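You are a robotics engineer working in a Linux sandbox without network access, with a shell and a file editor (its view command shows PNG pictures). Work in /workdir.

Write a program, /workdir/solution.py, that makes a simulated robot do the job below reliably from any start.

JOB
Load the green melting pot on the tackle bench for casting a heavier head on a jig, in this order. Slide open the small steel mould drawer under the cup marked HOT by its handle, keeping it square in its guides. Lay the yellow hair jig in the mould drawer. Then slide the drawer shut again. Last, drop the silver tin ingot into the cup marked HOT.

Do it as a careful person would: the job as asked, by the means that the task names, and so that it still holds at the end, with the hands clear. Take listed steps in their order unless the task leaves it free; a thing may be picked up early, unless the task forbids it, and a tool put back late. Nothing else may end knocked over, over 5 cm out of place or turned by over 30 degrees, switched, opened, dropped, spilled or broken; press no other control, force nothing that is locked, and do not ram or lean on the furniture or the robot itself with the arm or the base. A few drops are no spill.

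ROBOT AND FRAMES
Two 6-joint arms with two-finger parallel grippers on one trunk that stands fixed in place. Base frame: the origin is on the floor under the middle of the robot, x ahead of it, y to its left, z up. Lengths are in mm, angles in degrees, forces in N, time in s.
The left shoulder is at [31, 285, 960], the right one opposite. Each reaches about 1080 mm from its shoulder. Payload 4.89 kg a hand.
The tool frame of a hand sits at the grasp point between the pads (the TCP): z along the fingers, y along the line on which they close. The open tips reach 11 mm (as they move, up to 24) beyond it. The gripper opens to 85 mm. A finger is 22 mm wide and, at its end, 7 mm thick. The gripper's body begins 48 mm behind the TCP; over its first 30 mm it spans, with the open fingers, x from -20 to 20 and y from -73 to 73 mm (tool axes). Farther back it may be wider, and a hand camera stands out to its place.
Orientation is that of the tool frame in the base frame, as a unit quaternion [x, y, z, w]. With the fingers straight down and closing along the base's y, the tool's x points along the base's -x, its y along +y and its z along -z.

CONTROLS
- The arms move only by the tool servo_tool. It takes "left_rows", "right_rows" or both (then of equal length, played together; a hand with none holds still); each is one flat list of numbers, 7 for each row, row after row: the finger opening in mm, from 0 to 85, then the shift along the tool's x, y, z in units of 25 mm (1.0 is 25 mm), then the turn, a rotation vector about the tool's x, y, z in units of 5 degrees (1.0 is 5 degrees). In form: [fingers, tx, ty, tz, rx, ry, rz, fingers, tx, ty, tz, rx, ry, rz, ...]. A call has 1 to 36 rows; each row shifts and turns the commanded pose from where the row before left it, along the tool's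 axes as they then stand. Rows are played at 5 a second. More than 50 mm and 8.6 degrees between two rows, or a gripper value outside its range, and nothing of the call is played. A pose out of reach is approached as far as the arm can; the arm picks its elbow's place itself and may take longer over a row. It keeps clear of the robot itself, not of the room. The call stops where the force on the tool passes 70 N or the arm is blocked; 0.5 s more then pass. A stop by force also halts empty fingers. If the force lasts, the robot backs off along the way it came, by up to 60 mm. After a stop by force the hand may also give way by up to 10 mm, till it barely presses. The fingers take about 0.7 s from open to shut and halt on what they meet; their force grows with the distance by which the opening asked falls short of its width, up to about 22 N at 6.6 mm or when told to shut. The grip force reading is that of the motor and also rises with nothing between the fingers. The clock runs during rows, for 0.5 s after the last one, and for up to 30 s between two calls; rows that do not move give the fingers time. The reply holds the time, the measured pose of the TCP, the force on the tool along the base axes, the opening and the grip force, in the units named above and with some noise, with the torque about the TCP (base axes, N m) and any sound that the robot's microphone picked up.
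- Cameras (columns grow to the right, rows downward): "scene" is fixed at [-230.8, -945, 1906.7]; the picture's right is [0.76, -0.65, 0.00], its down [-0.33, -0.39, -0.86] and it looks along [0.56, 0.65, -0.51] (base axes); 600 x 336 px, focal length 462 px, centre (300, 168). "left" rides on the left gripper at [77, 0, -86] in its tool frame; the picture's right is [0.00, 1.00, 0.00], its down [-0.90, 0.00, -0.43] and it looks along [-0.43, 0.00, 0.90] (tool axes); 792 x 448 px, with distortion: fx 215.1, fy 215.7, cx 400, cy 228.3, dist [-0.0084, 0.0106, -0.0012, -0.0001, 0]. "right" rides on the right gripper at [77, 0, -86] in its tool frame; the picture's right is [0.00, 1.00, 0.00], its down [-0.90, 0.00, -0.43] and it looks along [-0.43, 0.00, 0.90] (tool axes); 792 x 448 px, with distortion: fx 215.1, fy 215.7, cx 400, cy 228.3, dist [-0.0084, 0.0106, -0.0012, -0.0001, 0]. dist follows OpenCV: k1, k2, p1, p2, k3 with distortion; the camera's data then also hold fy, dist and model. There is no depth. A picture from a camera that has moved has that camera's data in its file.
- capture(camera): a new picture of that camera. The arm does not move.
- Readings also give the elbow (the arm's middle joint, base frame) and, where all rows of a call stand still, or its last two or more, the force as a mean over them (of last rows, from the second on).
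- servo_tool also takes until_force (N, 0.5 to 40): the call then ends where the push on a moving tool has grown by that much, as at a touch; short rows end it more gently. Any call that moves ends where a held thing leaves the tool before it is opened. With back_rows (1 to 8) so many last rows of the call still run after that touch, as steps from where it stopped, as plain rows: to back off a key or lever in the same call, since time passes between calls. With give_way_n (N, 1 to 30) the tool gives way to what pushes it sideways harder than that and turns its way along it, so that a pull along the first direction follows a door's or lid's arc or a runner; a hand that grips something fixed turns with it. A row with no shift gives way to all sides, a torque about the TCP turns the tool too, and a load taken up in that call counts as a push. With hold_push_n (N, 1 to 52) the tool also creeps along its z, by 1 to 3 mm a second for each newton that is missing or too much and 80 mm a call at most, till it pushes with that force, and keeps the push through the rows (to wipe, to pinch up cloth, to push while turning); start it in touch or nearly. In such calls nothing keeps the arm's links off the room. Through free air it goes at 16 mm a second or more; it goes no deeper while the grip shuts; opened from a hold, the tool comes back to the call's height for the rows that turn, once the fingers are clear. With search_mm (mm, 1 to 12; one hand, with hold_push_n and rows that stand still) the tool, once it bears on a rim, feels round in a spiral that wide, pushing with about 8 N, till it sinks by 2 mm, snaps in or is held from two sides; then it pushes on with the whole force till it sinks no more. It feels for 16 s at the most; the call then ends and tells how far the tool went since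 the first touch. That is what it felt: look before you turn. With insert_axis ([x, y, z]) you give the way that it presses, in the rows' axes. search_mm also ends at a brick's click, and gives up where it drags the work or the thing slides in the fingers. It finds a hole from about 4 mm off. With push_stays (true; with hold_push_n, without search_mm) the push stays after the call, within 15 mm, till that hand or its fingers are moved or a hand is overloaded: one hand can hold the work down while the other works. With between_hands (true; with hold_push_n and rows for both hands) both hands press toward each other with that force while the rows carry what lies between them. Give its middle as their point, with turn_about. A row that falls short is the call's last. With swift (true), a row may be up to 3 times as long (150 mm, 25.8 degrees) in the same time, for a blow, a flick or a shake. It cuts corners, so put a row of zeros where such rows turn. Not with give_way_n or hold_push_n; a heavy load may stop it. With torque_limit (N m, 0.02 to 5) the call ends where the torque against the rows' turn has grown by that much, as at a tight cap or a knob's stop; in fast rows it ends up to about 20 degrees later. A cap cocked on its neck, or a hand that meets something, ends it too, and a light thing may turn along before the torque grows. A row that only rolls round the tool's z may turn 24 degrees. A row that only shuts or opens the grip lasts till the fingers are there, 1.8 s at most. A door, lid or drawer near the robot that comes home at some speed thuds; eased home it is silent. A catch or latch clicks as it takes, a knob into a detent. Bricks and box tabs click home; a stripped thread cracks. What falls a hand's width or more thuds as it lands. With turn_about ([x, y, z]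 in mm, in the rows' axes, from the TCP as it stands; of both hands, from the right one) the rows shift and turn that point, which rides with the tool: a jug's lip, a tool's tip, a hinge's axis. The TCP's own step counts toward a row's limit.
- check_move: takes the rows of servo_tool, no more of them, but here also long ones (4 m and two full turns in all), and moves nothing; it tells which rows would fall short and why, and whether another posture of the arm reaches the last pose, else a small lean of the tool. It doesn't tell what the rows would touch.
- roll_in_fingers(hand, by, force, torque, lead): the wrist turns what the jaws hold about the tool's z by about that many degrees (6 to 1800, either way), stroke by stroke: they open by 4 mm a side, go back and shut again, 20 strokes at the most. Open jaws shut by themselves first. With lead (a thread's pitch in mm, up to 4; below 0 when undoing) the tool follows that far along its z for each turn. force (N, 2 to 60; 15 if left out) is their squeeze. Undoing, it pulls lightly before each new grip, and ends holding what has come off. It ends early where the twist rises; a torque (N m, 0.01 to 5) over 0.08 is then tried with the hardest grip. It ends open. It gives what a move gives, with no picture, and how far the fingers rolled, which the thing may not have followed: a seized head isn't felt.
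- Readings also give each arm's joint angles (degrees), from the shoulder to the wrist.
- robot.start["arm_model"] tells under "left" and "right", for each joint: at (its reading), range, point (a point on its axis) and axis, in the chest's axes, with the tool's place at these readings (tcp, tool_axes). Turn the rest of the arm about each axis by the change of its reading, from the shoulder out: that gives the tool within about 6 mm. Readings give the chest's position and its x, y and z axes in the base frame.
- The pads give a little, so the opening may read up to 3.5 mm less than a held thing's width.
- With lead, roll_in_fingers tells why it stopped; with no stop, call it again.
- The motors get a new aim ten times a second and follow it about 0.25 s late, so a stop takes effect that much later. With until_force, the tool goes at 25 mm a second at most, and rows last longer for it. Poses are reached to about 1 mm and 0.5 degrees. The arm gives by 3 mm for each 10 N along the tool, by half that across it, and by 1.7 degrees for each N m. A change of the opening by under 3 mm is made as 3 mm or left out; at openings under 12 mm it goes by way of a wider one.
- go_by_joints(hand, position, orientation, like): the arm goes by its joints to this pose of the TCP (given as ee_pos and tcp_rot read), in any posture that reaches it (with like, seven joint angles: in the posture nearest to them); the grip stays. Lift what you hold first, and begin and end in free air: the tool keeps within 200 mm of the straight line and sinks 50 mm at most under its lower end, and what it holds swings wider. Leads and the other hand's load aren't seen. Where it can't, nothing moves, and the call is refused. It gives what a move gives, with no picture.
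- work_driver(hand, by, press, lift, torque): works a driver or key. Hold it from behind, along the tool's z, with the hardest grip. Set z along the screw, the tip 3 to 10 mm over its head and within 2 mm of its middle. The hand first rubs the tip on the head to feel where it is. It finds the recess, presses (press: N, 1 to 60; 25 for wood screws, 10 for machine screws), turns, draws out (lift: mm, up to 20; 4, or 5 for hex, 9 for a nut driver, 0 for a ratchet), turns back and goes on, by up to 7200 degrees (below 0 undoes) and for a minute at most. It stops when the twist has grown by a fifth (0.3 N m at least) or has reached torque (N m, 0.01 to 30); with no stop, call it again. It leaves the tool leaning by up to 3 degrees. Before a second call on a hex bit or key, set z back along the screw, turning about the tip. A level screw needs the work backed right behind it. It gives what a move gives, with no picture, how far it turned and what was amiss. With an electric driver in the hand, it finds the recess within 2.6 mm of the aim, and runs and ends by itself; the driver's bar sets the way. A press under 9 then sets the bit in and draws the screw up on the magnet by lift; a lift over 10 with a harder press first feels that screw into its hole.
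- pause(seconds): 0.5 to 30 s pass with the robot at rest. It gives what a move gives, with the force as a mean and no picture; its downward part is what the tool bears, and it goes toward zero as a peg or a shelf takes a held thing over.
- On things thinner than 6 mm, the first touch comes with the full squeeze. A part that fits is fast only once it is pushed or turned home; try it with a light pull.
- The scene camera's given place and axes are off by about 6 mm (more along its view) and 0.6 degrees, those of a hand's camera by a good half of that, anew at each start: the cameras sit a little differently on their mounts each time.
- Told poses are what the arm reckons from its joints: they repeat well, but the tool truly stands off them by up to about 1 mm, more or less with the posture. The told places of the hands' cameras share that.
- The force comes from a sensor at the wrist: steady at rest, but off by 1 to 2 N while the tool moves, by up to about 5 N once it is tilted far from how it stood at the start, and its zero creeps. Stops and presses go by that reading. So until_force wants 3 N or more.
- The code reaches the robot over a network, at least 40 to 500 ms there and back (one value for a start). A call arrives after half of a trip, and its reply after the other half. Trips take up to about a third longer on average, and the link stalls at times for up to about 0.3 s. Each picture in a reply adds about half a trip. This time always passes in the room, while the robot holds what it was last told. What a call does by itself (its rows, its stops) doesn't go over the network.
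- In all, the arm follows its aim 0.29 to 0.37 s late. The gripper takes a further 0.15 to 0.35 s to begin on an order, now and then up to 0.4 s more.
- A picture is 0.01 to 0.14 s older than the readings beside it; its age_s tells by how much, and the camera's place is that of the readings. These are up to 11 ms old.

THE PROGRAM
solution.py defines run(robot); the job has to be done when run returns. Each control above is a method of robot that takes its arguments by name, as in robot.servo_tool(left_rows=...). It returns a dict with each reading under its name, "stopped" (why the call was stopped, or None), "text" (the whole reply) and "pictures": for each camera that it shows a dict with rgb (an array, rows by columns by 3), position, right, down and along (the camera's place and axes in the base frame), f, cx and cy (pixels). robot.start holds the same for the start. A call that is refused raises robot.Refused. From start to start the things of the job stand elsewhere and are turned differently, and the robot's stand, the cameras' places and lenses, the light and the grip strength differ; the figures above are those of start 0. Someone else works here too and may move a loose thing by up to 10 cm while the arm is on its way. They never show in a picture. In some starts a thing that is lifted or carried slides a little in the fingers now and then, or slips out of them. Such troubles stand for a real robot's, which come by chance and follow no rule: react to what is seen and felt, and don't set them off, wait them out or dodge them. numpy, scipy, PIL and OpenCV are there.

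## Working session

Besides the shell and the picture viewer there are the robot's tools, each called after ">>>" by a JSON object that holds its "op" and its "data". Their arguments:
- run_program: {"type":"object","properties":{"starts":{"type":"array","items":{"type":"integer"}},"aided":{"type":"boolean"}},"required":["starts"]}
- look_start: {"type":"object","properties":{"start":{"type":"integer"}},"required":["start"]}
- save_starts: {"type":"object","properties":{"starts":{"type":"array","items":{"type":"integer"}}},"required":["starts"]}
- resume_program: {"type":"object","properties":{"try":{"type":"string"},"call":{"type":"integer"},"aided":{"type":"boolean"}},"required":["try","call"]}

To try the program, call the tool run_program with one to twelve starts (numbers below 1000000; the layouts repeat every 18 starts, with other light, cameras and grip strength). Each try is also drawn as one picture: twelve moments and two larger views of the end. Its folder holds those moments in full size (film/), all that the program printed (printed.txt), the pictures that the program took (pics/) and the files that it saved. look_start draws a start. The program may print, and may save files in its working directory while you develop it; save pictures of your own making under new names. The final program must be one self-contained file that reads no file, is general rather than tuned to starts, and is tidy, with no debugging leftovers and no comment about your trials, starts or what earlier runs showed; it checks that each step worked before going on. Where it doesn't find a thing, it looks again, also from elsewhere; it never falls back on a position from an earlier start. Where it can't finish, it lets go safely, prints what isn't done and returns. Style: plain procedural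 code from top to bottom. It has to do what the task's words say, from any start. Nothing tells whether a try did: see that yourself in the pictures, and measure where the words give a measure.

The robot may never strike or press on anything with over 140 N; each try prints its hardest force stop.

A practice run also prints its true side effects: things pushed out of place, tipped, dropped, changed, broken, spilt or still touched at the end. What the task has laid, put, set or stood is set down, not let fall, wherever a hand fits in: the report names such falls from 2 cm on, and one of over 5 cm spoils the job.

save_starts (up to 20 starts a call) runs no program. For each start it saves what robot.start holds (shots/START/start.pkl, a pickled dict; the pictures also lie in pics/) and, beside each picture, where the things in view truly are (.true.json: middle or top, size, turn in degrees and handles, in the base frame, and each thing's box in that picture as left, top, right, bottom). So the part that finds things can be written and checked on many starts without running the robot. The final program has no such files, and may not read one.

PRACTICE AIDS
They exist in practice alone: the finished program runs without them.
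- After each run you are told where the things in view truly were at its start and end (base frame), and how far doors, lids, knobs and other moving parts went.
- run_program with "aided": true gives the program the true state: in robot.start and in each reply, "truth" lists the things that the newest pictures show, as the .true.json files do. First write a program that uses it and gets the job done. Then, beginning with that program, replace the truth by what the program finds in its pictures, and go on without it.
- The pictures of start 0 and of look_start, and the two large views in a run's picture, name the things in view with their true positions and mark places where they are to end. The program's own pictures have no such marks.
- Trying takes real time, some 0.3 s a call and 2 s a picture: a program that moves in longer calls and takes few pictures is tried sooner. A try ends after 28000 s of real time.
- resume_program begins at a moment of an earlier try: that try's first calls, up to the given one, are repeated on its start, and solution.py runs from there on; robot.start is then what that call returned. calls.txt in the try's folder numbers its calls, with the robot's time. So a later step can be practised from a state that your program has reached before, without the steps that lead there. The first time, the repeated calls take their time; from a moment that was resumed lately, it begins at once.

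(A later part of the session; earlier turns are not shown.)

```bash
cd /workdir/dev && ls && cat build.sh && cd /workdir && python3 dev/summ.py '016_*'
```

```text
aid.py
aid_spot.py
ba.py
build.sh
cam.py
col.py
drops.py
ev1.py
ev1_0.pkl
ev1_1.pkl
ev1r.py
exp_drop.py
h12.png
h13.png
lib0.py
lib1.py
mc1.py
mc1a.txt
mc1b.txt
mont.py
mounts.pkl
off1.py
off10.py
off11.py
off12.py
off13.py
off14.py
off15.py
off2.py
off3.py
off4.py
off5.py
off6.py
off7.py
off8.py
off9.py
old
p1_head.py
p2_plan.py
p3_see.py
p4_fit.py
p5_spot.py
p6_move.py
p7_steps.py
recm.py
rep10.py
show10.py
show12.py
show13.py
summ.py
#!/bin/bash
cd /workdir/dev
if [ "$1" = final ]; then extra=""; else extra="aid.py $1"; fi
cat p1_head.py p2_plan.py p3_see.py p4_fit.py p5_spot.py p6_move.py p7_steps.py $extra > ../solution.py
python3 -m py_compile ../solution.py; rm -rf ../__pycache__
016_start53 L17 r t182 F8 q0.77 q0.8 [j* 0,0,0,0,18,36.0] search MOVED-j T107.0/107.5 [j 0,6,0,0,18,36.0] T-1.4/-1.0 [i 0,0,0,0,34,52.0] cup1344 T0.0/-1.5 cpu15 | Done:
016_start54 L0 r t179 F7 q0.73 q0.73 [j* 0,0,0,0,18,36.0] T108.2/108.5 [j 0,0,0,0,18,36.0] T-0.7/0.0 [i 0,0,0,0,34,52.0] cup1336 T0.0/-1.0 cpu14 | Done:
016_start56 L2 l t237 F6 q0.86 q0.81 search [j* 0,0,0,180,18,36.0] T109.0/109.0 [j 0,0,0,0,18,36.0] SLIP search MOVED-j [j 0,0,0,180,18,36.0] T0.1/1.5 [i 0,0,0,180,34,52.0] SLIP [i 0,0,0,180,34,52.0] cup2164 T0.0/0.0 cpu19 | Done:
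016_start57 L3 l t197 F7 q0.82 q0.78 T108.1/108.0 [j 0,0,0,0,18,36.0] T-0.2/-0.5 [i 0,0,0,0,34,52.0] SLIP cup0 cup0 search MOVED-i [i 0,0,0,0,34,52.0] cup1496 T0.0/-0.5 cpu16 | Done:
016_start58 L4 l t233 F7 q0.78 q0.77 search search T108.5/109.0 [j 30,0,0,0,18,36.0] SLIP [j* 20,0,-10,0,18,40.0] search [j 0,0,0,0,18,36.0] T-0.9/0.5 [i 0,0,0,180,34,52.0] SLIP [i 0,0,0,180,34,52.0] cup1448 T0.0/0.0 cpu20 | Done:
016_start59 L5 l t162 F6 q0.78 q0.78 search T107.8/108.5 [j -30,6,0,180,18,28.0] search heard:thud T-0.9/1.0 [i 0,0,0,180,34,52.0] cup1744 T0.0/0.0 cpu13 | Done:
016_start60 L6 r t203 F7 q0.87 q0.82 [j* 0,0,0,0,18,36.0] T108.2/109.5 MOVED-j [j 0,0,0,0,18,36.0] T-0.4/2.0 [i 0,0,0,0,34,52.0] cup1420 T0.0/0.0 cpu15 | Done:
016_start62 L8 l t149 F5 q0.81 q0.79 T108.3/109.5 [j 0,0,0,180,18,36.0] T-0.6/1.0 [i 0,0,0,180,34,52.0] cup1756 T0.0/0.0 cpu12 | Done:
016_start64 L10 l t191 F6 q0.82 q0.79 search [j* 30,0,0,0,18,36.0] T108.2/109.0 [j 0,0,0,0,18,36.0] T-0.7/1.0 [i 0,0,0,0,34,52.0] cup1696 T0.0/0.0 cpu15 | Done:
016_start66 L12 r t163 F7 q0.78 q0.82 T108.2/108.0 [j 0,0,0,180,18,36.0] T-0.6/0.5 [i 0,0,0,0,34,52.0] SLIP [i 0,0,0,0,34,52.0] cup1488 T0.0/-0.5 cpu14 | Done:
016_start67 L13 l t185 F6 q0.78 q0.77 search [i* -45,0,0,180,34,52.0] search T108.3/109.0 [j 0,0,0,0,18,36.0] T0.2/1.0 [i 0,0,0,180,34,52.0] cup1572 T0.0/0.0 cpu15 | Done:
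016_start69 L15 l t153 F6 q0.77 q0.78 T108.1/108.5 [j 0,0,0,0,18,36.0] T-0.6/0.5 [i 0,0,0,180,34,52.0] cup0 cup1188 T0.0/0.0 cpu11 | Done:
```

```bash
cd /workdir/dev && ./build.sh final && wc -l ../solution.py && sed -n 1,420p ../solution.py
```

```text
1409 ../solution.py
"""Load the melting pot: open the mould drawer, lay the jig in, shut it, drop the ingot in the cup.

The pot is found in the pictures first, and everything is then planned in its frame: the origin lies
on the bench under the middle of the shut drawer's handle, x points into the pot, y to its left and
z up. Lengths are in mm, angles in degrees, forces in N. A pose is a 4 x 4 matrix.
"""
from contextlib import suppress
from functools import lru_cache
from itertools import combinations, islice, product
from types import SimpleNamespace

import cv2
import numpy as np
from scipy.ndimage import gaussian_filter1d
from scipy.optimize import least_squares, minimize
from scipy.signal import find_peaks
from scipy.spatial.distance import cdist
from scipy.spatial.transform import Rotation

# The pot and what stands round it. A box is (x from, x to, y from, y to, z from, z to).
HOUSING = (35, 194, -75, 74.7, 0, 74.6)
CONTROL_BOX, CONTROL_BOX_ROUNDING = (30, 193.5, -164, -75.5, 0, 150), 4.0
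FIXED_BOXES = [
    HOUSING,
    CONTROL_BOX,
    (3, 30, -135, -105, 25, 55),          # dial
    (45, 65, -182, 93, 0, 4),             # front feet
    (160, 180, -182, 93, 0, 4),           # rear feet
    (25, 275, -500, -200, 0, 198),        # curing box
    (-12, 25, -398, -368, 25, 165),       # its handle
    (0, 445, -1500, -500, 0, 200),        # machines farther along the bench
    (160, 445, 205, 1300, -860, 1300),    # pantry shelf
    (270, 445, -40, 205, 430, 900),       # wall cabinet
    (400, 600, -1500, 205, 0, 1300),      # wall with its plugs
]
LEVER_RODS = [((164, 66, 74), (164, 70, 170), 7), ((164, 70, 170), (44, 75, 198), 5),
              ((38, 75, 199), (-10, 75, 200), 14)]
DISPLAY, DISPLAY_SIZE = np.array([27.5, -119.5, 100.3]), (77.3, 18.5)
LABEL, LABEL_SIZE = np.array([53.3, 0.4, 131.0]), (41.4, 20.2)
BENCH = (-245, 240, -440, 170)
BENCH_PARTS = [(-120, 0, 0), (-110, 110, 0), (-110, -200, 0), (100, 125, 0), (-100, -340, 0)]
CUP_CENTRE, CUP_INSIDE, CUP_OUTSIDE, CUP_FLOOR, CUP_RIM = np.array([113.0, 0.0]), 53.2, 58.0, 106.0, 167.0

# The drawer as it stands when shut.
DRAWER_TRAVEL = 109.0
DRAWER_FRONT, DRAWER_GLEAM = (28, 38, -63, 63, 8, 61), 30.0
TRAY_WALLS = [(38, 173, 52, 56, 8, 29), (38, 173, -56, -52, 8, 29), (38, 173, -56, 56, 0, 6)]
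TRAY_MIDDLE, TRAY_FLOOR = 95.0, 15.0
HANDLE_HEIGHT, HANDLE_WIDTH = 36.0, 10.0
HANDLE_RODS = [((0, -38, 36), (0, 38, 36), 5), ((0, 38, 36), (28, 38, 36), 5),
               ((0, -38, 36), (28, -38, 36), 5)]

# The loose things: length, width and height; the places along the length where they may be gripped;
# the range of the opening that holds them crosswise. The x of a thing runs along it.
THINGS = {
    "jig": SimpleNamespace(size=(52, 18, 14), slides=(0, 6, -6, 12, -12, 17, -17), holds=(10, 21)),
    "ingot": SimpleNamespace(size=(64, 34, 16), slides=(0, 8, -8, 15, -15, 22, -22), holds=(12, 38)),
}

# How they look from above: half of the outline, its height, how deep the sides reach under it, and
# how likely it is. The tapered ingot lies face up, face down or, seldom, on its side.
JIG_OUTLINE = np.array([(26, 0), (24, 5), (18.5, 7), (13.5, 5.5), (9.5, 3), (-24, 6.3), (-24, 0)])
INGOT_OUTLINE = np.array([(27, 0), (26.5, 8), (24, 12.5), (10, 14.5), (-10, 14.5), (-24, 12.5), (-26.5, 8), (-27, 0)])
LOOKS = {"jig": [(JIG_OUTLINE, 7, 0, 1.0)],
         "ingot": [(INGOT_OUTLINE, 16, 16, 1.0), (INGOT_OUTLINE * 1.18, 16, 16, 1.0),
                   (INGOT_OUTLINE * (1.1, 0.6), 32, 32, 0.8)]}

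# Weights of the logarithms of red, green and blue; a step of 1 sets a thing off from its ground.
YELLOWER, BLUER, WARMER = (-5.2, 8.0, -2.8), (1.5, -7.5, 6.0), (0.0, 2.5, -2.5)
BRIGHTER, WHITER = (0.4, 0.8, 0.4), (0.0, 0.5, 2.0)

# The robot.
SIDE = {"left": 1, "right": -1}
UPPER_ARM, FOREARM, WRIST_OFFSET, WRIST_LINK, TOOL_LENGTH = 425.0, 392.2, 134.0, 100.0, 242.0
CAMERA_PLACE, CAMERA_TILT = np.array([77.0, 0.0, -86.0]), 25.5
MOUNT_ERROR = np.array([1.8, 1.8, 4.5, 0.25, 0.25, 0.25])
FINGERS_DOWN = np.diag([-1.0, 1.0, -1.0])
WIDE_OPEN, HANDLE_GAP = 85.0, 20.0
HOVER = 90.0
TRIES = 15


class CannotFinish(Exception):
    """A step cannot be done; the message says why."""


# ---------------------------------------------------------------------------------------------
# Poses
# ---------------------------------------------------------------------------------------------

def turn(axis, degrees):
    return Rotation.from_euler(axis, degrees, degrees=True).as_matrix()


def pose_at(point, axes=np.eye(3)):
    pose = np.eye(4)
    pose[:3, :3], pose[:3, 3] = axes, point
    return pose


def carry(pose, points):
    """The points of a pose's own frame, in the frame that the pose is given in."""
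    return np.asarray(points, float) @ np.swapaxes(pose[..., :3, :3], -1, -2) + pose[..., None, :3, 3]


def shifted(pose, shift):
    return pose_at(pose[:3, 3] + shift, pose[:3, :3])


def drawn_back(pose, distance):
    return shifted(pose, -distance * pose[:3, 2])


def tool_axes(twist, lean=0.0, heading=0.0):
    """Fingers down, twisted about the vertical, then leaned so that they point toward the heading."""
    return turn("z", heading) @ turn("y", -lean) @ turn("z", twist - heading) @ FINGERS_DOWN


def yaw_of(pose):
    return np.degrees(np.arctan2(pose[1, 0], pose[0, 0]))


def apart(first, second):
    """The distance and the angle between two poses."""
    cosine = (np.trace(first[:3, :3].T @ second[:3, :3]) - 1) / 2
    return np.linalg.norm(first[:3, 3] - second[:3, 3]), np.degrees(np.arccos(np.clip(cosine, -1, 1)))


def length(vectors):
    return np.sqrt(np.einsum("...i,...i", vectors, vectors))


def ramp(values, zero, one):
    return np.clip((values - zero) / (one - zero), 0, 1)


# ---------------------------------------------------------------------------------------------
# Reach and clearance. The robot and the loose things are sets of balls, (x, y, z, radius) each.
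# ---------------------------------------------------------------------------------------------

def tip_reach(gap):
    """How far the finger tips stand beyond the TCP at this opening."""
    return np.sqrt(57.5 ** 2 - (gap / 2 - 5.7) ** 2) - 33.0


@lru_cache
def hand_balls(gap):
    """The balls of a gripper in its tool frame: those of the two pads, and all the others."""
    half, tip = gap / 2, tip_reach(gap)
    joint, corner = np.array([half + 8, tip - 43]), np.array([half + 24, tip - 48])
    knuckle = np.array([56 + 0.07 * gap, -61 - 0.24 * gap])
    pads, body = [], []
    for side in (-1, 1):
        pads += [(x, side * (half + 3.5), tip - back, 3.5) for x in (-7.5, 0, 7.5) for back in (3.5, 12, 22, 33)]
        pads += [(x, side * (half + 7), tip - back, 5) for x in (-3, 3) for back in (11, 21, 31)]
        for start, end, count, x, radius in [(joint, corner, 3, 6, 8), (corner, knuckle, 5, 4, 8),
                                             (knuckle, (30, -84), 3, 4, 9), (joint, (13, -75), 4, 13.5, 6)]:
            body += [(way * x, side * y, z, radius) for y, z in np.linspace(start, end, count) for way in (-1, 1)]
        body += [(0, side * 14, -68, 21), (0, side * 20, -88, 21), (81, side * 10, -97, 21),
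                 (-44, side * 10, -92, 16), (-44, side * 10, -108, 16)]
    body += [(45, 0, -118, 8), (60, 0, -110, 8)]
    body += [(28 * np.cos(a), 28 * np.sin(a), -110, 11) for a in np.arange(8) * np.pi / 4]
    body += [(0, 0, z, 40) for z in range(-130, -280, -20)]
    return np.array(pads), np.array(body)


def thing_balls(name, pose):
    long, wide, high = THINGS[name].size
    radius = high / 2
    grid = product(np.linspace(-1, 1, 5) * (long / 2 - radius), np.linspace(-1, 1, 3) * (wide / 2 - radius), [0])
    centres = carry(pose, list(grid))
    return np.column_stack([centres, np.full(len(centres), radius + 1)])


def arm_layout(job, hand, poses):
    """For tool poses: whether the arm reaches them with ease, the wrist's roll, and the arm's balls."""
    side = SIDE[hand]
    tool = job.pot @ poses
    along, shoulder = tool[:, :3, 2], np.array([60.0, 420.0 * side, 960.0])
    wrist = tool[:, :3, 3] - TOOL_LENGTH * along
    x, y, _ = (wrist - shoulder).T
    heading = np.arctan2(y, x) + side * np.arcsin(np.minimum(WRIST_OFFSET / np.hypot(x, y), 1))
    ahead = np.stack([np.cos(heading), np.sin(heading), 0 * heading], 1)
    inward = side * np.cross(ahead, (0, 0, 1))
    link = side * np.cross(inward, along)
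    link_size = length(link)
    link /= link_size[:, None]
    bend = wrist - WRIST_LINK * link
    forearm_end = bend - WRIST_OFFSET * inward
    out, up = np.sum((forearm_end - shoulder) * ahead, 1), forearm_end[:, 2] - shoulder[2]
    cosine = (out ** 2 + up ** 2 - UPPER_ARM ** 2 - FOREARM ** 2) / (2 * UPPER_ARM * FOREARM)
    flex = np.arccos(np.clip(cosine, -1, 1))
    rise = np.arctan2(out, up) - np.arctan2(FOREARM * np.sin(flex), UPPER_ARM + FOREARM * np.cos(flex))
    elbow = shoulder + UPPER_ARM * (np.sin(rise)[:, None] * ahead + np.cos(rise)[:, None] * (0, 0, 1))
    tool_x = tool[:, :3, 0]
    roll = np.degrees(np.arctan2(np.sum(np.cross(tool_x, link) * along, 1), -np.sum(link * tool_x, 1)))
    reached = ((flex > np.radians(16)) & (flex < np.radians(142)) & (np.abs(roll) < 165)
               & (link_size > 0.4) & (np.hypot(x, y) > 200))
    links = [(wrist, bend - 20 * link, 4, 50), (bend + 20 * inward, forearm_end - 20 * inward, 5, 50),
             (forearm_end, elbow, 9, 55), (elbow, elbow + 150 * inward, 3, 70)]
    centres = np.concatenate([np.linspace(start, end, count, axis=1) for start, end, count, _ in links], 1)
    radii = np.concatenate([[radius] * count for _, _, count, radius in links])
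    return reached, roll, carry(np.linalg.inv(job.pot), centres), radii


def box_distance(points, boxes):
    limits = np.array(boxes, np.float32)
    beyond = [np.maximum(limits[:, 2 * k, None] - points[:, k], points[:, k] - limits[:, 2 * k + 1, None])
              for k in range(3)]
    outside = np.sqrt(sum(np.maximum(part, 0) ** 2 for part in beyond))
    return np.where(outside > 0, outside, np.maximum.reduce(beyond)).min(0)


def rod_distance(points, rod):
    start, axis = np.array(rod[0], float), np.subtract(rod[1], rod[0])
    share = np.clip((points - start) @ axis / (axis @ axis), 0, 1)
    return length(points - start - share[:, None] * axis) - rod[2]


def ball_distance(points, balls):
    return (cdist(balls[:, :3], points) - balls[:, 3:]).min(0)


def room_distance(points, travel, handle=True):
    """How far the points are from the pot and the furniture, with the drawer that far open."""
    in_drawer = points + (travel, 0, 0)
    off_wall = np.abs(length(points[:, :2] - CUP_CENTRE) - (CUP_INSIDE + CUP_OUTSIDE) / 2)
    parts = [box_distance(points, FIXED_BOXES), box_distance(in_drawer, [DRAWER_FRONT] + TRAY_WALLS),
             np.hypot(off_wall, np.maximum(points[:, 2] - CUP_RIM + 2, 0)) - (CUP_OUTSIDE - CUP_INSIDE) / 2]
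    parts += [rod_distance(points, rod) for rod in LEVER_RODS]
    parts += [rod_distance(in_drawer, rod) for rod in HANDLE_RODS[0 if handle else 1:]]
    return np.min(parts, 0)


def clearance(job, hand, poses, gap, load=None, touching=None, travel=None):
    """The least room round the arm, its hand and its load over these poses; -inf if out of reach.

    `touching` names the thing or handle that is meant to lie between the pads. Pads and load may
    come down to the bench.
    """
    poses = np.array(poses)
    reached, roll, arm, arm_radii = arm_layout(job, hand, poses)
    if not reached.all() or np.any(np.abs(np.diff(roll)) > 90):
        return -np.inf
    low, body = hand_balls(round(gap))
    if load is not None:
        low = np.vstack([low, thing_balls(load.name, load.in_tool)])
    points = np.concatenate([carry(poses, low[:, :3]), carry(poses, body[:, :3]), arm], 1).reshape(-1, 3)
    radii = np.concatenate([low[:, 3], body[:, 3], arm_radii])
    may_sink = np.tile(10.0 * (np.arange(len(radii)) < len(low)), len(poses))
    room = np.minimum(room_distance(points, job.travel if travel is None else travel, touching != "handle"),
                      points[:, 2] + may_sink)
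    others = [thing_balls(name, pose) for name, pose in job.things.items() if name != touching]
    if job.hand == hand:
        idle = tool_pose(job, other_hand(hand))
        _, _, idle_arm, idle_radii = arm_layout(job, other_hand(hand), idle[None])
        others += [np.column_stack([idle_arm[0], idle_radii]),
                   np.column_stack([carry(idle, [(0, 0, -70), (0, 0, -170)]), (110, 70)])]
    if others:
        room = np.minimum(room, ball_distance(points, np.vstack(others)))
    return float((room - np.tile(radii, len(poses))).min())


def other_hand(hand):
    return "right" if hand == "left" else "left"


def tool_pose(job, hand):
    """The pose that a hand was last sent to, in the pot's frame."""
    return np.linalg.inv(job.pot) @ job.aim[hand]


def straight_way(job, hand, start, end, step, step_angle):
    """Evenly spaced poses after start up to end; the wrist rolls the way that its range allows."""
    change = start[:3, :3].T @ end[:3, :3]
    swing = np.cross((0, 0, 1), change[:, 2])
    swing *= np.arctan2(length(swing), change[2, 2]) / max(length(swing), 1e-9)
    twist = yaw_of(Rotation.from_rotvec(swing).as_matrix().T @ change)
    roll = arm_layout(job, hand, np.array([start, end]))[1]
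    twist += 360 * round((roll[1] - roll[0] - twist) / 360)
    angle = np.hypot(np.degrees(length(swing)), twist)
    count = int(np.ceil(max(apart(start, end)[0] / step, angle / step_angle, 1)))
    shares = np.arange(1, count + 1)[:, None] / count
    poses = np.tile(np.eye(4), (count, 1, 1))
    poses[:, :3, 3] = start[:3, 3] + shares * (end[:3, 3] - start[:3, 3])
    turns = Rotation.from_rotvec(shares * swing) * Rotation.from_rotvec(shares * (0, 0, twist), degrees=True)
    poses[:, :3, :3] = start[:3, :3] @ turns.as_matrix()
    return list(poses)


def best_option(options, room_of, least, enough, weight):
    """Of (cost, option) pairs, the one that is cheapest once a want of room is added to its cost."""
    best, best_cost = None, np.inf
    for cost, option in sorted(options, key=lambda pair: pair[0]):
        if cost >= best_cost:
            break
        room = room_of(option)
        cost += weight * max(enough - room, 0)
        if room >= least and cost < best_cost:
            best, best_cost = option, cost
    return best, best_cost


def from_bench_edge(points):
    return np.minimum(points[..., 0] - BENCH[0], BENCH[3] - points[..., 1])


def fall_risk(job, points):
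    """How bad a fall from these points would be: from high up, off the bench, or on to a hard place to get at."""
    awkward = [CONTROL_BOX] + [(-job.travel - 5, 38 - job.travel, -63, 63, 0, 61)] * int(job.travel > 0)
    over_awkward = ramp(box_distance(points * (1, 1, 0), awkward), 30, 0)
    return np.maximum(points[:, 2] - 70, 0) / 40 + 3 * ramp(from_bench_edge(points), 90, 10) + 8 * over_awkward


def plan_route(job, goal):
    """The corners of a short way through free air to the goal, and a safe one for a load; or None."""
    hand, start = job.hand, tool_pose(job, job.hand)
    gap = job.load.width if job.load else job.gap[hand]
    detours = [[(-70, 0)], [(-150, 0)], [(-70, 160)], [(-100, -130)], [(-30, 105)], [(-30, -105)], [(-100, 105)],
               [(-150, 105), (-30, 105)], [(-150, -105), (-30, -105)], [(-100, 105), (-85, 10)]]
    routes = [[goal]]
    for height in (72, 90, 110, 160, 220, 270, 330):
        over_start, over_goal = (shifted(end, (0, 0, max(height - end[2, 3], 0))) for end in (start, goal))
        routes += [[over_start, goal], [over_goal, goal], [over_start, over_goal, goal]]
        for detour in detours:
            before, after = ([pose_at((x, y, height), end[:3, :3]) for x, y in detour] for end in (start, goal))
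            routes += [before + [goal], after + [goal], before + after[-1:] + [goal], before + [over_goal, goal]]

    def room_of(route):
        legs = zip([start] + route, route)
        return clearance(job, hand, [p for a, b in legs for p in straight_way(job, hand, a, b, 12, 5)], gap, job.load)

    def cost_of(route):
        corners = np.array([start] + route)[:, :3, 3]
        return sum(20 + length(b - a) * (1 + fall_risk(job, np.linspace(a, b, 9)).mean() if job.load else 1)
                   for a, b in zip(corners, corners[1:]))

    at_ends = min(max(clearance(job, hand, [end], gap, job.load), 0) for end in (start, goal))
    options = [(cost_of(route), route) for route in routes]
    return best_option(options, room_of, min(at_ends - 3, 6), min(at_ends, 15 if job.load else 25), 30)[0]


def approach_poses(pose, distance):
    return [drawn_back(pose, back) for back in np.linspace(0, distance, 7)]


def effort(job, hand, pose):
    """A small cost for the turn that a hand needs to get to this pose."""
    roll = arm_layout(job, hand, np.array([tool_pose(job, hand), pose]))[1]
    return 0.01 * abs(roll[1] - roll[0]) + 0.01 * abs(roll[1])


def arm_heading(job, hand, point):
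    """The direction from the shoulder to a point, in the pot's frame."""
    shoulder = carry(np.linalg.inv(job.pot), [(60, 420 * SIDE[hand], 960)])[0]
    return np.degrees(np.arctan2(point[1] - shoulder[1], point[0] - shoulder[0]))


def plan_handle(job, hand):
    """The grip on the shut drawer's handle that is clear over the whole travel, and its cost."""
    options = []
    for lean, twist, back in product((25, 30, 35, 45, 55), (90, -90), (11, 16)):
        pose = drawn_back(pose_at((0, 0, HANDLE_HEIGHT), tool_axes(twist, lean)), back)
        options.append((0.2 * abs(lean - 30) + (twist < 0) + back - 11, pose))

    def room_of(pose):
        return min(clearance(job, hand, approach_poses(shifted(pose, (-travel, 0, 0)), 70), HANDLE_GAP,
                             touching="handle", travel=travel) for travel in np.linspace(0, DRAWER_TRAVEL, 5))

    return best_option(options, room_of, 2, 5, 2)


def grip_point(way):
    return np.array([0, way.slide, 0] if way.lengthwise else [way.slide, 0, 0])


def grip_pose(name, lies, way):
    """The tool pose that brings the finger tips just over the ground, to either side of a thing."""
    heading = yaw_of(lies) + way.skew + 90 * way.lengthwise
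    point = carry(lies, [grip_point(way)])[0]
    tips_height = 2.0 + 11 * abs(np.sin(np.radians(way.lean)))
    beyond = (tips_height - THINGS[name].size[2] / 2) / np.cos(np.radians(way.lean))
    return drawn_back(pose_at(point, tool_axes(heading + way.twist, way.lean, heading)), tip_reach(way.across) + beyond)


def load_after(name, lies, way):
    """The thing as it will sit in the hand, once the pads have squared it up and centred it."""
    in_tool = np.linalg.inv(grip_pose(name, lies, way)) @ lies
    squared = pose_at(grip_point(way), turn("z", way.skew)) @ pose_at(-grip_point(way))
    return SimpleNamespace(name=name, in_tool=in_tool @ squared, width=way.across)


def plan_grip(job, hand, name, plain, travel=None):
    """A way to grip a loose thing with room for the hand, and its cost.

    A plain one is square across it. Ways like those that have just missed cost more.
    """
    thing, lies = THINGS[name], job.things[name]
    leans = (0, 10, -10, 20, -20, 30, -30)
    if plain:
        choices = product([False], leans, thing.slides[:3], [0])
    else:
        leans += (45, -45, 55, -55)
        choices = [*product([False], leans, thing.slides, (0, 10, -10, 20, -20)),
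                   *product([True], leans, (0, 6, -6), (0, 10, -10))]
    efforts = {twist: effort(job, hand, pose_at(lies[:3, 3], tool_axes(yaw_of(lies) + twist)))
               for twist in (0, 90, 180, 270)}
    options = []
    for (lengthwise, lean, slide, skew), twist, spare in product(choices, (0, 180), (18, 10)):
        across = thing.size[0 if lengthwise else 1]
        way = SimpleNamespace(lengthwise=lengthwise, lean=lean, slide=slide, skew=skew, twist=twist,
                              across=across, gap=min(across + 0.4 * abs(skew) + spare, WIDE_OPEN))
        cost = 0.15 * abs(lean) + 0.4 * (abs(slide) + abs(skew) + 18 - spare) + 10 * lengthwise
        cost += 3 * sum((lengthwise == old.lengthwise) + (twist == old.twist) + (slide == old.slide)
                        for old in job.missed)
        options.append((cost + efforts[twist + 90 * lengthwise], way))

    def room_of(way):
        pose = grip_pose(name, lies, way)
        room = clearance(job, hand, [pose], way.gap, touching=name, travel=travel)
```

```bash
cd /workdir && sed -n 420,800p solution.py
```

```text
        room = clearance(job, hand, [pose], way.gap, touching=name, travel=travel)
        for gap, back in [(way.gap, HOVER), (way.across, 45)]:
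            if room > 0:
                room = min(room, clearance(job, hand, approach_poses(pose, back), gap, touching=name, travel=travel))
        if room > 0:
            balls = thing_balls(name, load_after(name, lies, way).in_tool)
            lifted = carry(np.array(approach_poses(pose, 45)[1:]), balls[:, :3]).reshape(-1, 3)
            if room_distance(lifted, job.travel if travel is None else travel).min() < balls[0, 3] - 3:
                return 0
        return room

    return best_option(options, room_of, 4 if plain else 1.5, 7, 3)


def plan_lay(job, hand, load, places):
    """The tool pose that lays the load on one of the (cost, point) places, and its cost."""
    options = []
    lean_in_hand = np.degrees(np.arctan2(load.in_tool[0, 2], -load.in_tool[2, 2]))
    for (cost, point), twist, lean in product(places, range(0, 360, 30), (0, 10, 20)):
        axes = tool_axes(twist, lean, arm_heading(job, hand, point)) @ turn("y", lean_in_hand)
        pose = pose_at(point - axes @ load.in_tool[:3, 3], axes)
        lowest = min(np.min(carry(pose, balls[:, :3])[:, 2] - balls[:, 3] + spare) for balls, spare in
                     [(thing_balls(load.name, load.in_tool), 1), (hand_balls(round(load.width))[0], 0)])
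        pose = shifted(pose, (0, 0, point[2] - lowest))
        options.append((cost + 0.5 * lean + effort(job, hand, pose), pose))

    def room_of(pose):
        return clearance(job, hand, approach_poses(pose, 70), min(load.width + 16, WIDE_OPEN), load)

    return best_option(options, room_of, 3, 10, 2)


def tray_places(travel):
    return [(0.2 * np.hypot(x, y), np.array([TRAY_MIDDLE - travel + x, y, TRAY_FLOOR]))
            for x, y in product((0, -8, -16, -24), (0, -10, 10))]


def free_places(job, near):
    """Places on the bench that are out of the way of the drawer, the pot and the other things."""
    grid = np.array(list(product(range(-190, -50, 20), range(-135, 121, 15), [0])), float)
    swept = (-DRAWER_TRAVEL - 10, 30, -63, 63, 0, 60)
    room = np.minimum(box_distance(grid, [swept]), room_distance(grid, 0))
    for pose in job.things.values():
        room = np.minimum(room, length(grid - pose[:3, 3]) - 40)
    costs = np.maximum(70 - room, 0) + 0.3 * np.maximum(90 - from_bench_edge(grid), 0) + 0.03 * length(grid - near)
    return [(costs[k], grid[k]) for k in np.argsort(costs)[:4]]


def plan_drop(job, hand, load):
    """The tool pose that holds the load as deep in the cup as the hand can go, and its cost."""
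    heading = arm_heading(job, hand, CUP_CENTRE)
    leans = [(0, 0)] + list(product((10, 20, 30, 40, 50), (heading, heading + 25, heading - 25)))
    options = []
    for (lean, toward), twist, depth in product(leans, range(0, 360, 15), (30, 24, 18, 12, 6, 0, -8, -16)):
        axes = tool_axes(twist, lean, toward)
        pose = pose_at((*CUP_CENTRE, CUP_RIM - depth) - axes @ load.in_tool[:3, 3], axes)
        options.append((0.5 * (30 - depth) + 0.15 * lean, pose))
    reached = arm_layout(job, hand, np.array([pose for _, pose in options]))[0]
    options = [(cost + effort(job, hand, pose), pose) for (cost, pose), ok in zip(options, reached) if ok]

    def room_of(pose):
        return clearance(job, hand, approach_poses(pose, 70), load.width + 10, load)

    return best_option(options, room_of, 3, 7, 4)


def plan_look(job, hand, point, distance, facings=range(0, 360, 30), leans=(0, 15, 30)):
    """A pose from which the hand's camera has a free view of the point from that far away."""
    ahead = CAMERA_PLACE + distance * np.array([-np.sin(np.radians(12)), 0, np.cos(np.radians(12))])
    options = []
    for facing, lean in product(facings, leans):
        for heading in {facing, arm_heading(job, hand, point)} if lean else [facing]:
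            axes = tool_axes(facing, lean, heading)
            pose = pose_at(point - axes @ ahead, axes)
            options.append((0.1 * abs(lean - leans[0]) + (heading != facing) + effort(job, hand, pose), pose))
    around = point + np.array([(0, 0, 0), (20, 0, 0), (-20, 0, 0), (0, 20, 0), (0, -20, 0)])
    around = around[room_distance(around, job.travel) > 2]

    def room_of(pose):
        in_view = line_is_free(job, around, carry(pose, [CAMERA_PLACE])[0])
        return min(clearance(job, hand, [pose], WIDE_OPEN), 30) - 18 * np.sum(~in_view) / max(len(around), 1)

    return best_option(options, room_of, 15, 30, 1)[0]


def usual_load(name):
    """A thing as it lies between the pads after a plain grip from above."""
    _, wide, high = THINGS[name].size
    in_tool = pose_at((0, 0, tip_reach(wide) + 2 - high / 2), FINGERS_DOWN)
    return SimpleNamespace(name=name, in_tool=in_tool, width=wide)


# ---------------------------------------------------------------------------------------------
# Pictures
# ---------------------------------------------------------------------------------------------

def make_view(camera, picture, gap):
    """A picture with its lens, its told pose in the base frame and the part that the fingers hide."""
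    axes = Rotation.from_matrix(np.column_stack([picture[key] for key in ("right", "down", "along")]))
    view = SimpleNamespace(
        camera=camera, rgb=picture["rgb"].astype(np.float32), told=pose_at(picture["position"], axes.as_matrix()),
        focal=np.array([picture["f"], picture.get("fy", picture["f"])]),
        centre=np.array([picture["cx"], picture["cy"]]) - 0.5, dist=np.array(picture.get("dist", np.zeros(5)), float))
    view.covered, view.sightings = np.zeros(view.rgb.shape[:2], np.uint8), {}
    if camera in SIDE:
        balls = np.vstack(hand_balls(round(gap)))
        balls = balls[balls[:, 2] > -90]
        pixels, depths = project(view, camera_in_tool(), balls[:, :3])
        for pixel, depth, radius in zip(pixels, depths, balls[:, 3]):
            if depth > 25:
                cv2.circle(view.covered, tuple(int(p) for p in pixel), int(view.focal[0] * (radius + 3) / depth), 1, -1)
    return view


def camera_in_tool():
    return pose_at(CAMERA_PLACE, turn("y", -CAMERA_TILT) @ turn("z", 90))


def nudge(numbers):
    """The pose for a shift and a rotation vector in degrees."""
    return pose_at(numbers[:3], Rotation.from_rotvec(numbers[3:], degrees=True).as_matrix())


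def camera_pose(job, view):
    """Where the camera stood in the pot's frame, with the error of its mount taken out."""
    return np.linalg.inv(job.pot) @ view.told @ nudge(job.mount[view.camera])


def project(view, camera, points):
    """The pixels and the depths of points, for a camera pose given in the points' frame."""
    local = (np.asarray(points, float) - camera[:3, 3]) @ camera[:3, :3]
    x, y = np.moveaxis(np.clip(local[..., :2] / np.maximum(local[..., 2:], 1e-6), -3, 3), -1, 0)
    k1, k2, p1, p2, k3 = view.dist
    r2 = x * x + y * y
    gain = 1 + r2 * (k1 + r2 * (k2 + r2 * k3))
    bent = np.stack([x * gain + 2 * p1 * x * y + p2 * (r2 + 2 * x * x),
                     y * gain + 2 * p2 * x * y + p1 * (r2 + 2 * y * y)], -1)
    return view.centre + view.focal * bent, local[..., 2]


def sight_line(view, camera, pixel):
    """The unit direction in which a pixel looks."""
    lens = np.array([[view.focal[0], 0, view.centre[0]], [0, view.focal[1], view.centre[1]], [0, 0, 1]])
    direction = camera[:3, :3] @ (*cv2.undistortPoints(np.array([[pixel]], float), lens, view.dist)[0, 0], 1)
    return direction / length(direction)


def sample(image, pixels, outside=0.0):
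    """The image at a two-dimensional array of pixel places."""
    return cv2.remap(image, pixels.astype(np.float32), None, cv2.INTER_LINEAR, borderValue=(outside,) * 3)


def line_is_free(job, points, eye):
    """Whether nothing of the pot or the furniture stands between each point and the eye."""
    distance = length(eye - points)
    direction = (eye - points) / distance[:, None]
    gone, free = np.full(len(points), 4.0), np.ones(len(points), bool)
    going = np.arange(len(points))
    while len(going):
        room = room_distance(points[going] + gone[going, None] * direction[going], job.travel)
        free[going] = room > 0
        gone[going] += np.maximum(room, 3)
        going = going[(room > 0) & (gone[going] < distance[going])]
    return free


def in_sight(job, view, points):
    camera = camera_pose(job, view)
    pixels, depths = project(view, camera, points)
    shown = (depths > 20) & (sample(view.covered.astype(np.float32), pixels[None], 1.0)[0] == 0)
    shown[shown] = line_is_free(job, points[shown], camera[:3, 3])
    return shown


# ---------------------------------------------------------------------------------------------
# Finding the pot
# ---------------------------------------------------------------------------------------------

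def colour_maps(view):
    """How much each pixel looks like the pot's paint, its display, its HOT label and bare wood."""
    red, green, blue = np.moveaxis(cv2.GaussianBlur(view.rgb, (0, 0), 1.2) + 4, -1, 0)
    maps = {"paint": ramp(green / red, 0.8, 0.95) * ramp(green / blue, 1.1, 1.25),
            "display": ramp(green - red, 15, 70) * ramp(green - blue, 10, 40) * ramp(blue / red, 0.8, 1.0),
            "label": ramp(green / red, 0.62, 0.48) * ramp(blue / green, 0.7, 0.85),
            "wood": ramp(green / red, 0.78, 0.66) * ramp(blue / green, 0.75, 0.6)}
    return {name: cv2.GaussianBlur(image * (1 - view.covered), (0, 0), 2) for name, image in maps.items()}


def colour_marks():
    """Patches of the pot and the bench: colour, weight, outward normal and points."""
    def patch(xs, ys, zs):
        return np.array(list(product(xs, ys, zs)), float)

    depth = np.linspace(45, 180, 5)
    return [("paint", 1.0, (0, 0, 1), patch(depth, (-155, -120, -85), [150])),
            ("paint", 0.5, (-1, 0, 0), patch([30], (-155, -85), (12, 35, 58))),
            ("paint", 0.5, (0, -1, 0), patch(depth, [-165], (90, 130))),
            ("paint", 0.5, (0, 1, 0), patch(depth, [75], (15, 40, 60))),
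            ("paint", 0.5, (0, 0, 1), patch((42, 52), (-60, -40, 40, 60), [74])),
            ("display", 1.5, (-1, 0, 0), patch([30], np.linspace(-145, -95, 5), [DISPLAY[2]])),
            ("label", 1.5, (-1, 0, 0), patch(LABEL[:1], (-14, 0, 14), LABEL[2:])),
            ("wood", 1.0, (0, 0, 1), patch((-15, -50), np.linspace(-170, 80, 6), [0]))]


def pot_pose(numbers):
    return pose_at(numbers[:3], turn("z", numbers[3]))


def likeness(views, maps, marks, pot):
    """How well the pictures bear out a pose of the pot."""
    score = 0.0
    for view, colours in zip(views, maps):
        camera = np.linalg.inv(pot) @ view.told
        for colour, weight, normal, points in marks:
            toward = camera[:3, 3] - points[0]
            facing = ramp(toward @ normal / length(toward), 0.0, 0.2)
            score += weight * facing * sample(colours[colour], project(view, camera, points)[0][None]).mean()
    return score


def display_places(views, maps):
    """The points at which the sight lines to green lights in two pictures meet."""
    lines = []
    for view, colours in zip(views, maps):
        glow = cv2.GaussianBlur(colours["display"], (0, 0), 4)
        rows, columns = np.nonzero((glow == cv2.dilate(glow, np.ones((25, 25)))) & (glow > 0.03))
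        for k in np.argsort(-glow[rows, columns])[:4]:
            lines.append((view.told[:3, 3], sight_line(view, view.told, (columns[k], rows[k]))))
    places = []
    for (eye_a, way_a), (eye_b, way_b) in combinations(lines, 2):
        far_a, far_b = np.linalg.lstsq(np.column_stack([way_a, -way_b]), eye_b - eye_a, rcond=None)[0]
        on_a, on_b = eye_a + far_a * way_a, eye_b + far_b * way_b
        place = (on_a + on_b) / 2
        if min(far_a, far_b) > 100 and length(on_a - on_b) < 45 and length(place - (0, 0, 960)) < 1400:
            if all(length(place - other) > 15 for other in places):
                places.append(place)
    return places


def rough_pot(views):
    """The pot's pose to a centimetre or two, or None where the pictures do not show it."""
    maps, marks = [colour_maps(view) for view in views], colour_marks()
    guesses = [np.append(place - turn("z", yaw) @ DISPLAY, yaw)
               for place in display_places(views, maps) for yaw in range(-180, 180, 10)]
    if not guesses:
        return None

    def unlikeness(numbers):
        return -likeness(views, maps, marks, pot_pose(numbers))

    fits = [minimize(unlikeness, guess, method="Nelder-Mead",
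                     options={"initial_simplex": guess + np.vstack([np.zeros(4), np.diag([15, 15, 15, 5])]),
                              "xatol": 0.5, "fatol": 0.01})
            for guess in sorted(guesses, key=unlikeness)[:3]]
    best = min(fits, key=lambda fit: fit.fun)
    return pot_pose(best.x) if -best.fun > 5 else None


def edge_samples(start, end):
    start, end = np.array(start, float), np.array(end, float)
    count = int(length(end - start) / 8) + 1
    return start + (np.arange(count)[:, None] + 0.5) / count * (end - start), (end - start) / length(end - start)


def box_outline(box, rounding, eye):
    """The edges that bound a box as seen from the eye, each with the way into the box."""
    limits, axes = np.reshape(box, (3, 2)).astype(float), np.eye(3)
    edges = []
    for along, side_a, side_b in product(range(3), (0, 1), (0, 1)):
        a, b = (along + 1) % 3, (along + 2) % 3
        corner = axes[a] * limits[a, side_a] + axes[b] * limits[b, side_b]
        normals = np.array([axes[a] * (2 * side_a - 1), axes[b] * (2 * side_b - 1)])
        if np.prod(normals @ (eye - corner)) < 0:
            outward = np.cross(axes[along], eye - corner)
            outward *= np.sign(outward @ normals.sum(0)) / length(outward)
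            corner += rounding * (outward - normals.sum(0))
            ends = [corner + axes[along] * limit for limit in limits[along] + (6, -6)]
            edges.append((*ends, -normals.sum(0)))
    return edges


def panel_outline(middle, wide, high, eye):
    """The edges of a flat panel that faces the front, if the eye is well before it."""
    if middle[0] - eye[0] < 0.4 * length(eye - middle):
        return []
    half_y, half_z = np.array([0, wide / 2, 0]), np.array([0, 0, high / 2])
    return [(middle + side * out - 0.9 * run, middle + side * out + 0.9 * run, -side * out)
            for out, run in [(half_y, half_z), (half_z, half_y)] for side in (-1, 1)]


def pot_edges(eye):
    """Edges of the pot as (start, end, inward, colour weights that give more on the inward side)."""
    greener, brighter = np.array([-1.0, 1.0, 0.0]), np.array([0.2, 0.3, 0.2])
    edges = [(*edge, greener) for edge in box_outline(CONTROL_BOX, CONTROL_BOX_ROUNDING, eye)]
    edges += [(*edge, greener) for edge in box_outline(HOUSING, 0, eye)]
    edges += [(*edge, greener) for edge in panel_outline(DISPLAY, *DISPLAY_SIZE, eye)]
    edges += [(*edge, -greener) for edge in panel_outline(LABEL, *LABEL_SIZE, eye)]
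    if eye[2] > CUP_RIM + 60:
        ways = [np.array([np.cos(a), np.sin(a), 0]) for a in np.linspace(0, 2 * np.pi, 49)]
        for way, following in zip(ways, ways[1:]):
            edges.append(((*CUP_CENTRE, CUP_RIM) + CUP_INSIDE * way, (*CUP_CENTRE, CUP_RIM) + CUP_INSIDE * following,
                          way, brighter))
    return edges


def match_edges(job, view, edges, reach):
    """Points on the edges, their normals in the picture and the pixels at which they are seen."""
    camera = camera_pose(job, view)
    rows = [(point, run, inward / length(inward), colour) for start, end, inward, colour in edges
            for points, run in [edge_samples(start, end)] for point in points]
    points, runs, inwards, colours = (np.array(column) for column in zip(*rows))
    pixels = project(view, camera, points)[0]
    tangents = project(view, camera, points + runs)[0] - pixels
    tangents /= np.maximum(length(tangents), 1e-9)[:, None]
    normals = tangents[:, ::-1] * (1, -1)
    normals *= np.sign(np.sum(normals * (project(view, camera, points + inwards)[0] - pixels), 1))[:, None]
    offsets = np.arange(-reach - 2, reach + 2.1, 0.5)
    across = pixels[:, None] + offsets[:, None] * normals[:, None]
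    profiles = sum(sample(view.rgb, across + k * tangents[:, None]) for k in (-2, -1, 0, 1, 2)) / 5
    slopes = gaussian_filter1d(np.einsum("ijk,ik->ij", profiles, colours), 1.6, order=1)[:, 3:-3] * 2
    offsets = offsets[3:-3]
    peaks = np.argmax((slopes * np.exp(-0.5 * (offsets / reach) ** 2))[:, 1:-1], 1) + 1
    before, at, after = (slopes[np.arange(len(peaks)), peaks + k] for k in (-1, 0, 1))
    moved = offsets[peaks] + 0.25 * np.clip((after - before) / np.maximum(2 * at - before - after, 1e-6), -2, 2)
    shown = in_sight(job, view, points)
    good = shown & (at > 3.5) & (2 * at > before + after)
    return points[good], normals[good], (pixels + moved[:, None] * normals)[good], shown.sum()


def fit_pot(job, views, reaches):
    """Set the pot's pose and the cameras' mounts so that the pot's edges fall on those in the pictures.

    Gives the share of the edge points in sight that were found where they belong.
    """
    hands = sorted({view.camera for view in views})
    for reach in reaches:
        matches = [match_edges(job, view, pot_edges(camera_pose(job, view)[:3, 3]), reach) for view in views]
        first_pot = job.pot

        def misses(numbers):
            job.pot = first_pot @ pot_pose(numbers[:4])
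            job.mount.update(zip(hands, numbers[4:].reshape(-1, 6)))
            return np.concatenate([np.sum((project(view, camera_pose(job, view), points)[0] - seen) * normals, 1)
                                   for view, (points, normals, seen, _) in zip(views, matches)])

        def residuals(numbers):
            off, scale = misses(numbers), reach / 4
            mounts = numbers[4:].reshape(-1, 6) / MOUNT_ERROR
            return np.concatenate([np.sign(off) * scale * np.sqrt(np.log1p((off / scale) ** 2)),
                                   mounts.ravel(), numbers[:4] / 50])

        start = np.concatenate([np.zeros(4)] + [job.mount[hand] for hand in hands])
        off = misses(least_squares(residuals, start, max_nfev=15).x)
    return np.sum(np.abs(off) < 1.5) / max(sum(match[3] for match in matches), 100)


# ---------------------------------------------------------------------------------------------
# Finding the loose things, by the step in colour all round their outline
# ---------------------------------------------------------------------------------------------

def grounds(job, name):
    """Where a thing may lie: the area, its height, and the colour weights that set the thing off."""
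    if name == "ingot":
        return [(BENCH, 0.0, BLUER)]
    tray = ((TRAY_WALLS[0][0] - round(job.travel), HOUSING[0], -52, 52), TRAY_FLOOR, WARMER)
    return [(BENCH, 0.0, YELLOWER)] + [tray] * int(job.travel > 40)


def rim_of(half_outline):
    """Evenly spaced points round an outline, and the outward normal at each."""
    corners = np.vstack([half_outline, half_outline[-2::-1] * (1, -1)])
    run = np.append(0, np.cumsum(length(np.diff(corners, axis=0))))
    shares = (np.arange(28) + 0.5) / 28
    before, points, after = (np.column_stack([np.interp((shares + k) % 1 * run[-1], run, c) for c in corners.T])
                             for k in (-0.015, 0, 0.015))
    return points, (after - before)[:, ::-1] * (1, -1) / length(after - before)[:, None]


def probes(rim, places, inside, outside, skirt=(0, 0)):
    """For each (x, y, yaw) place, points inside the rim and their partners outside it.
```

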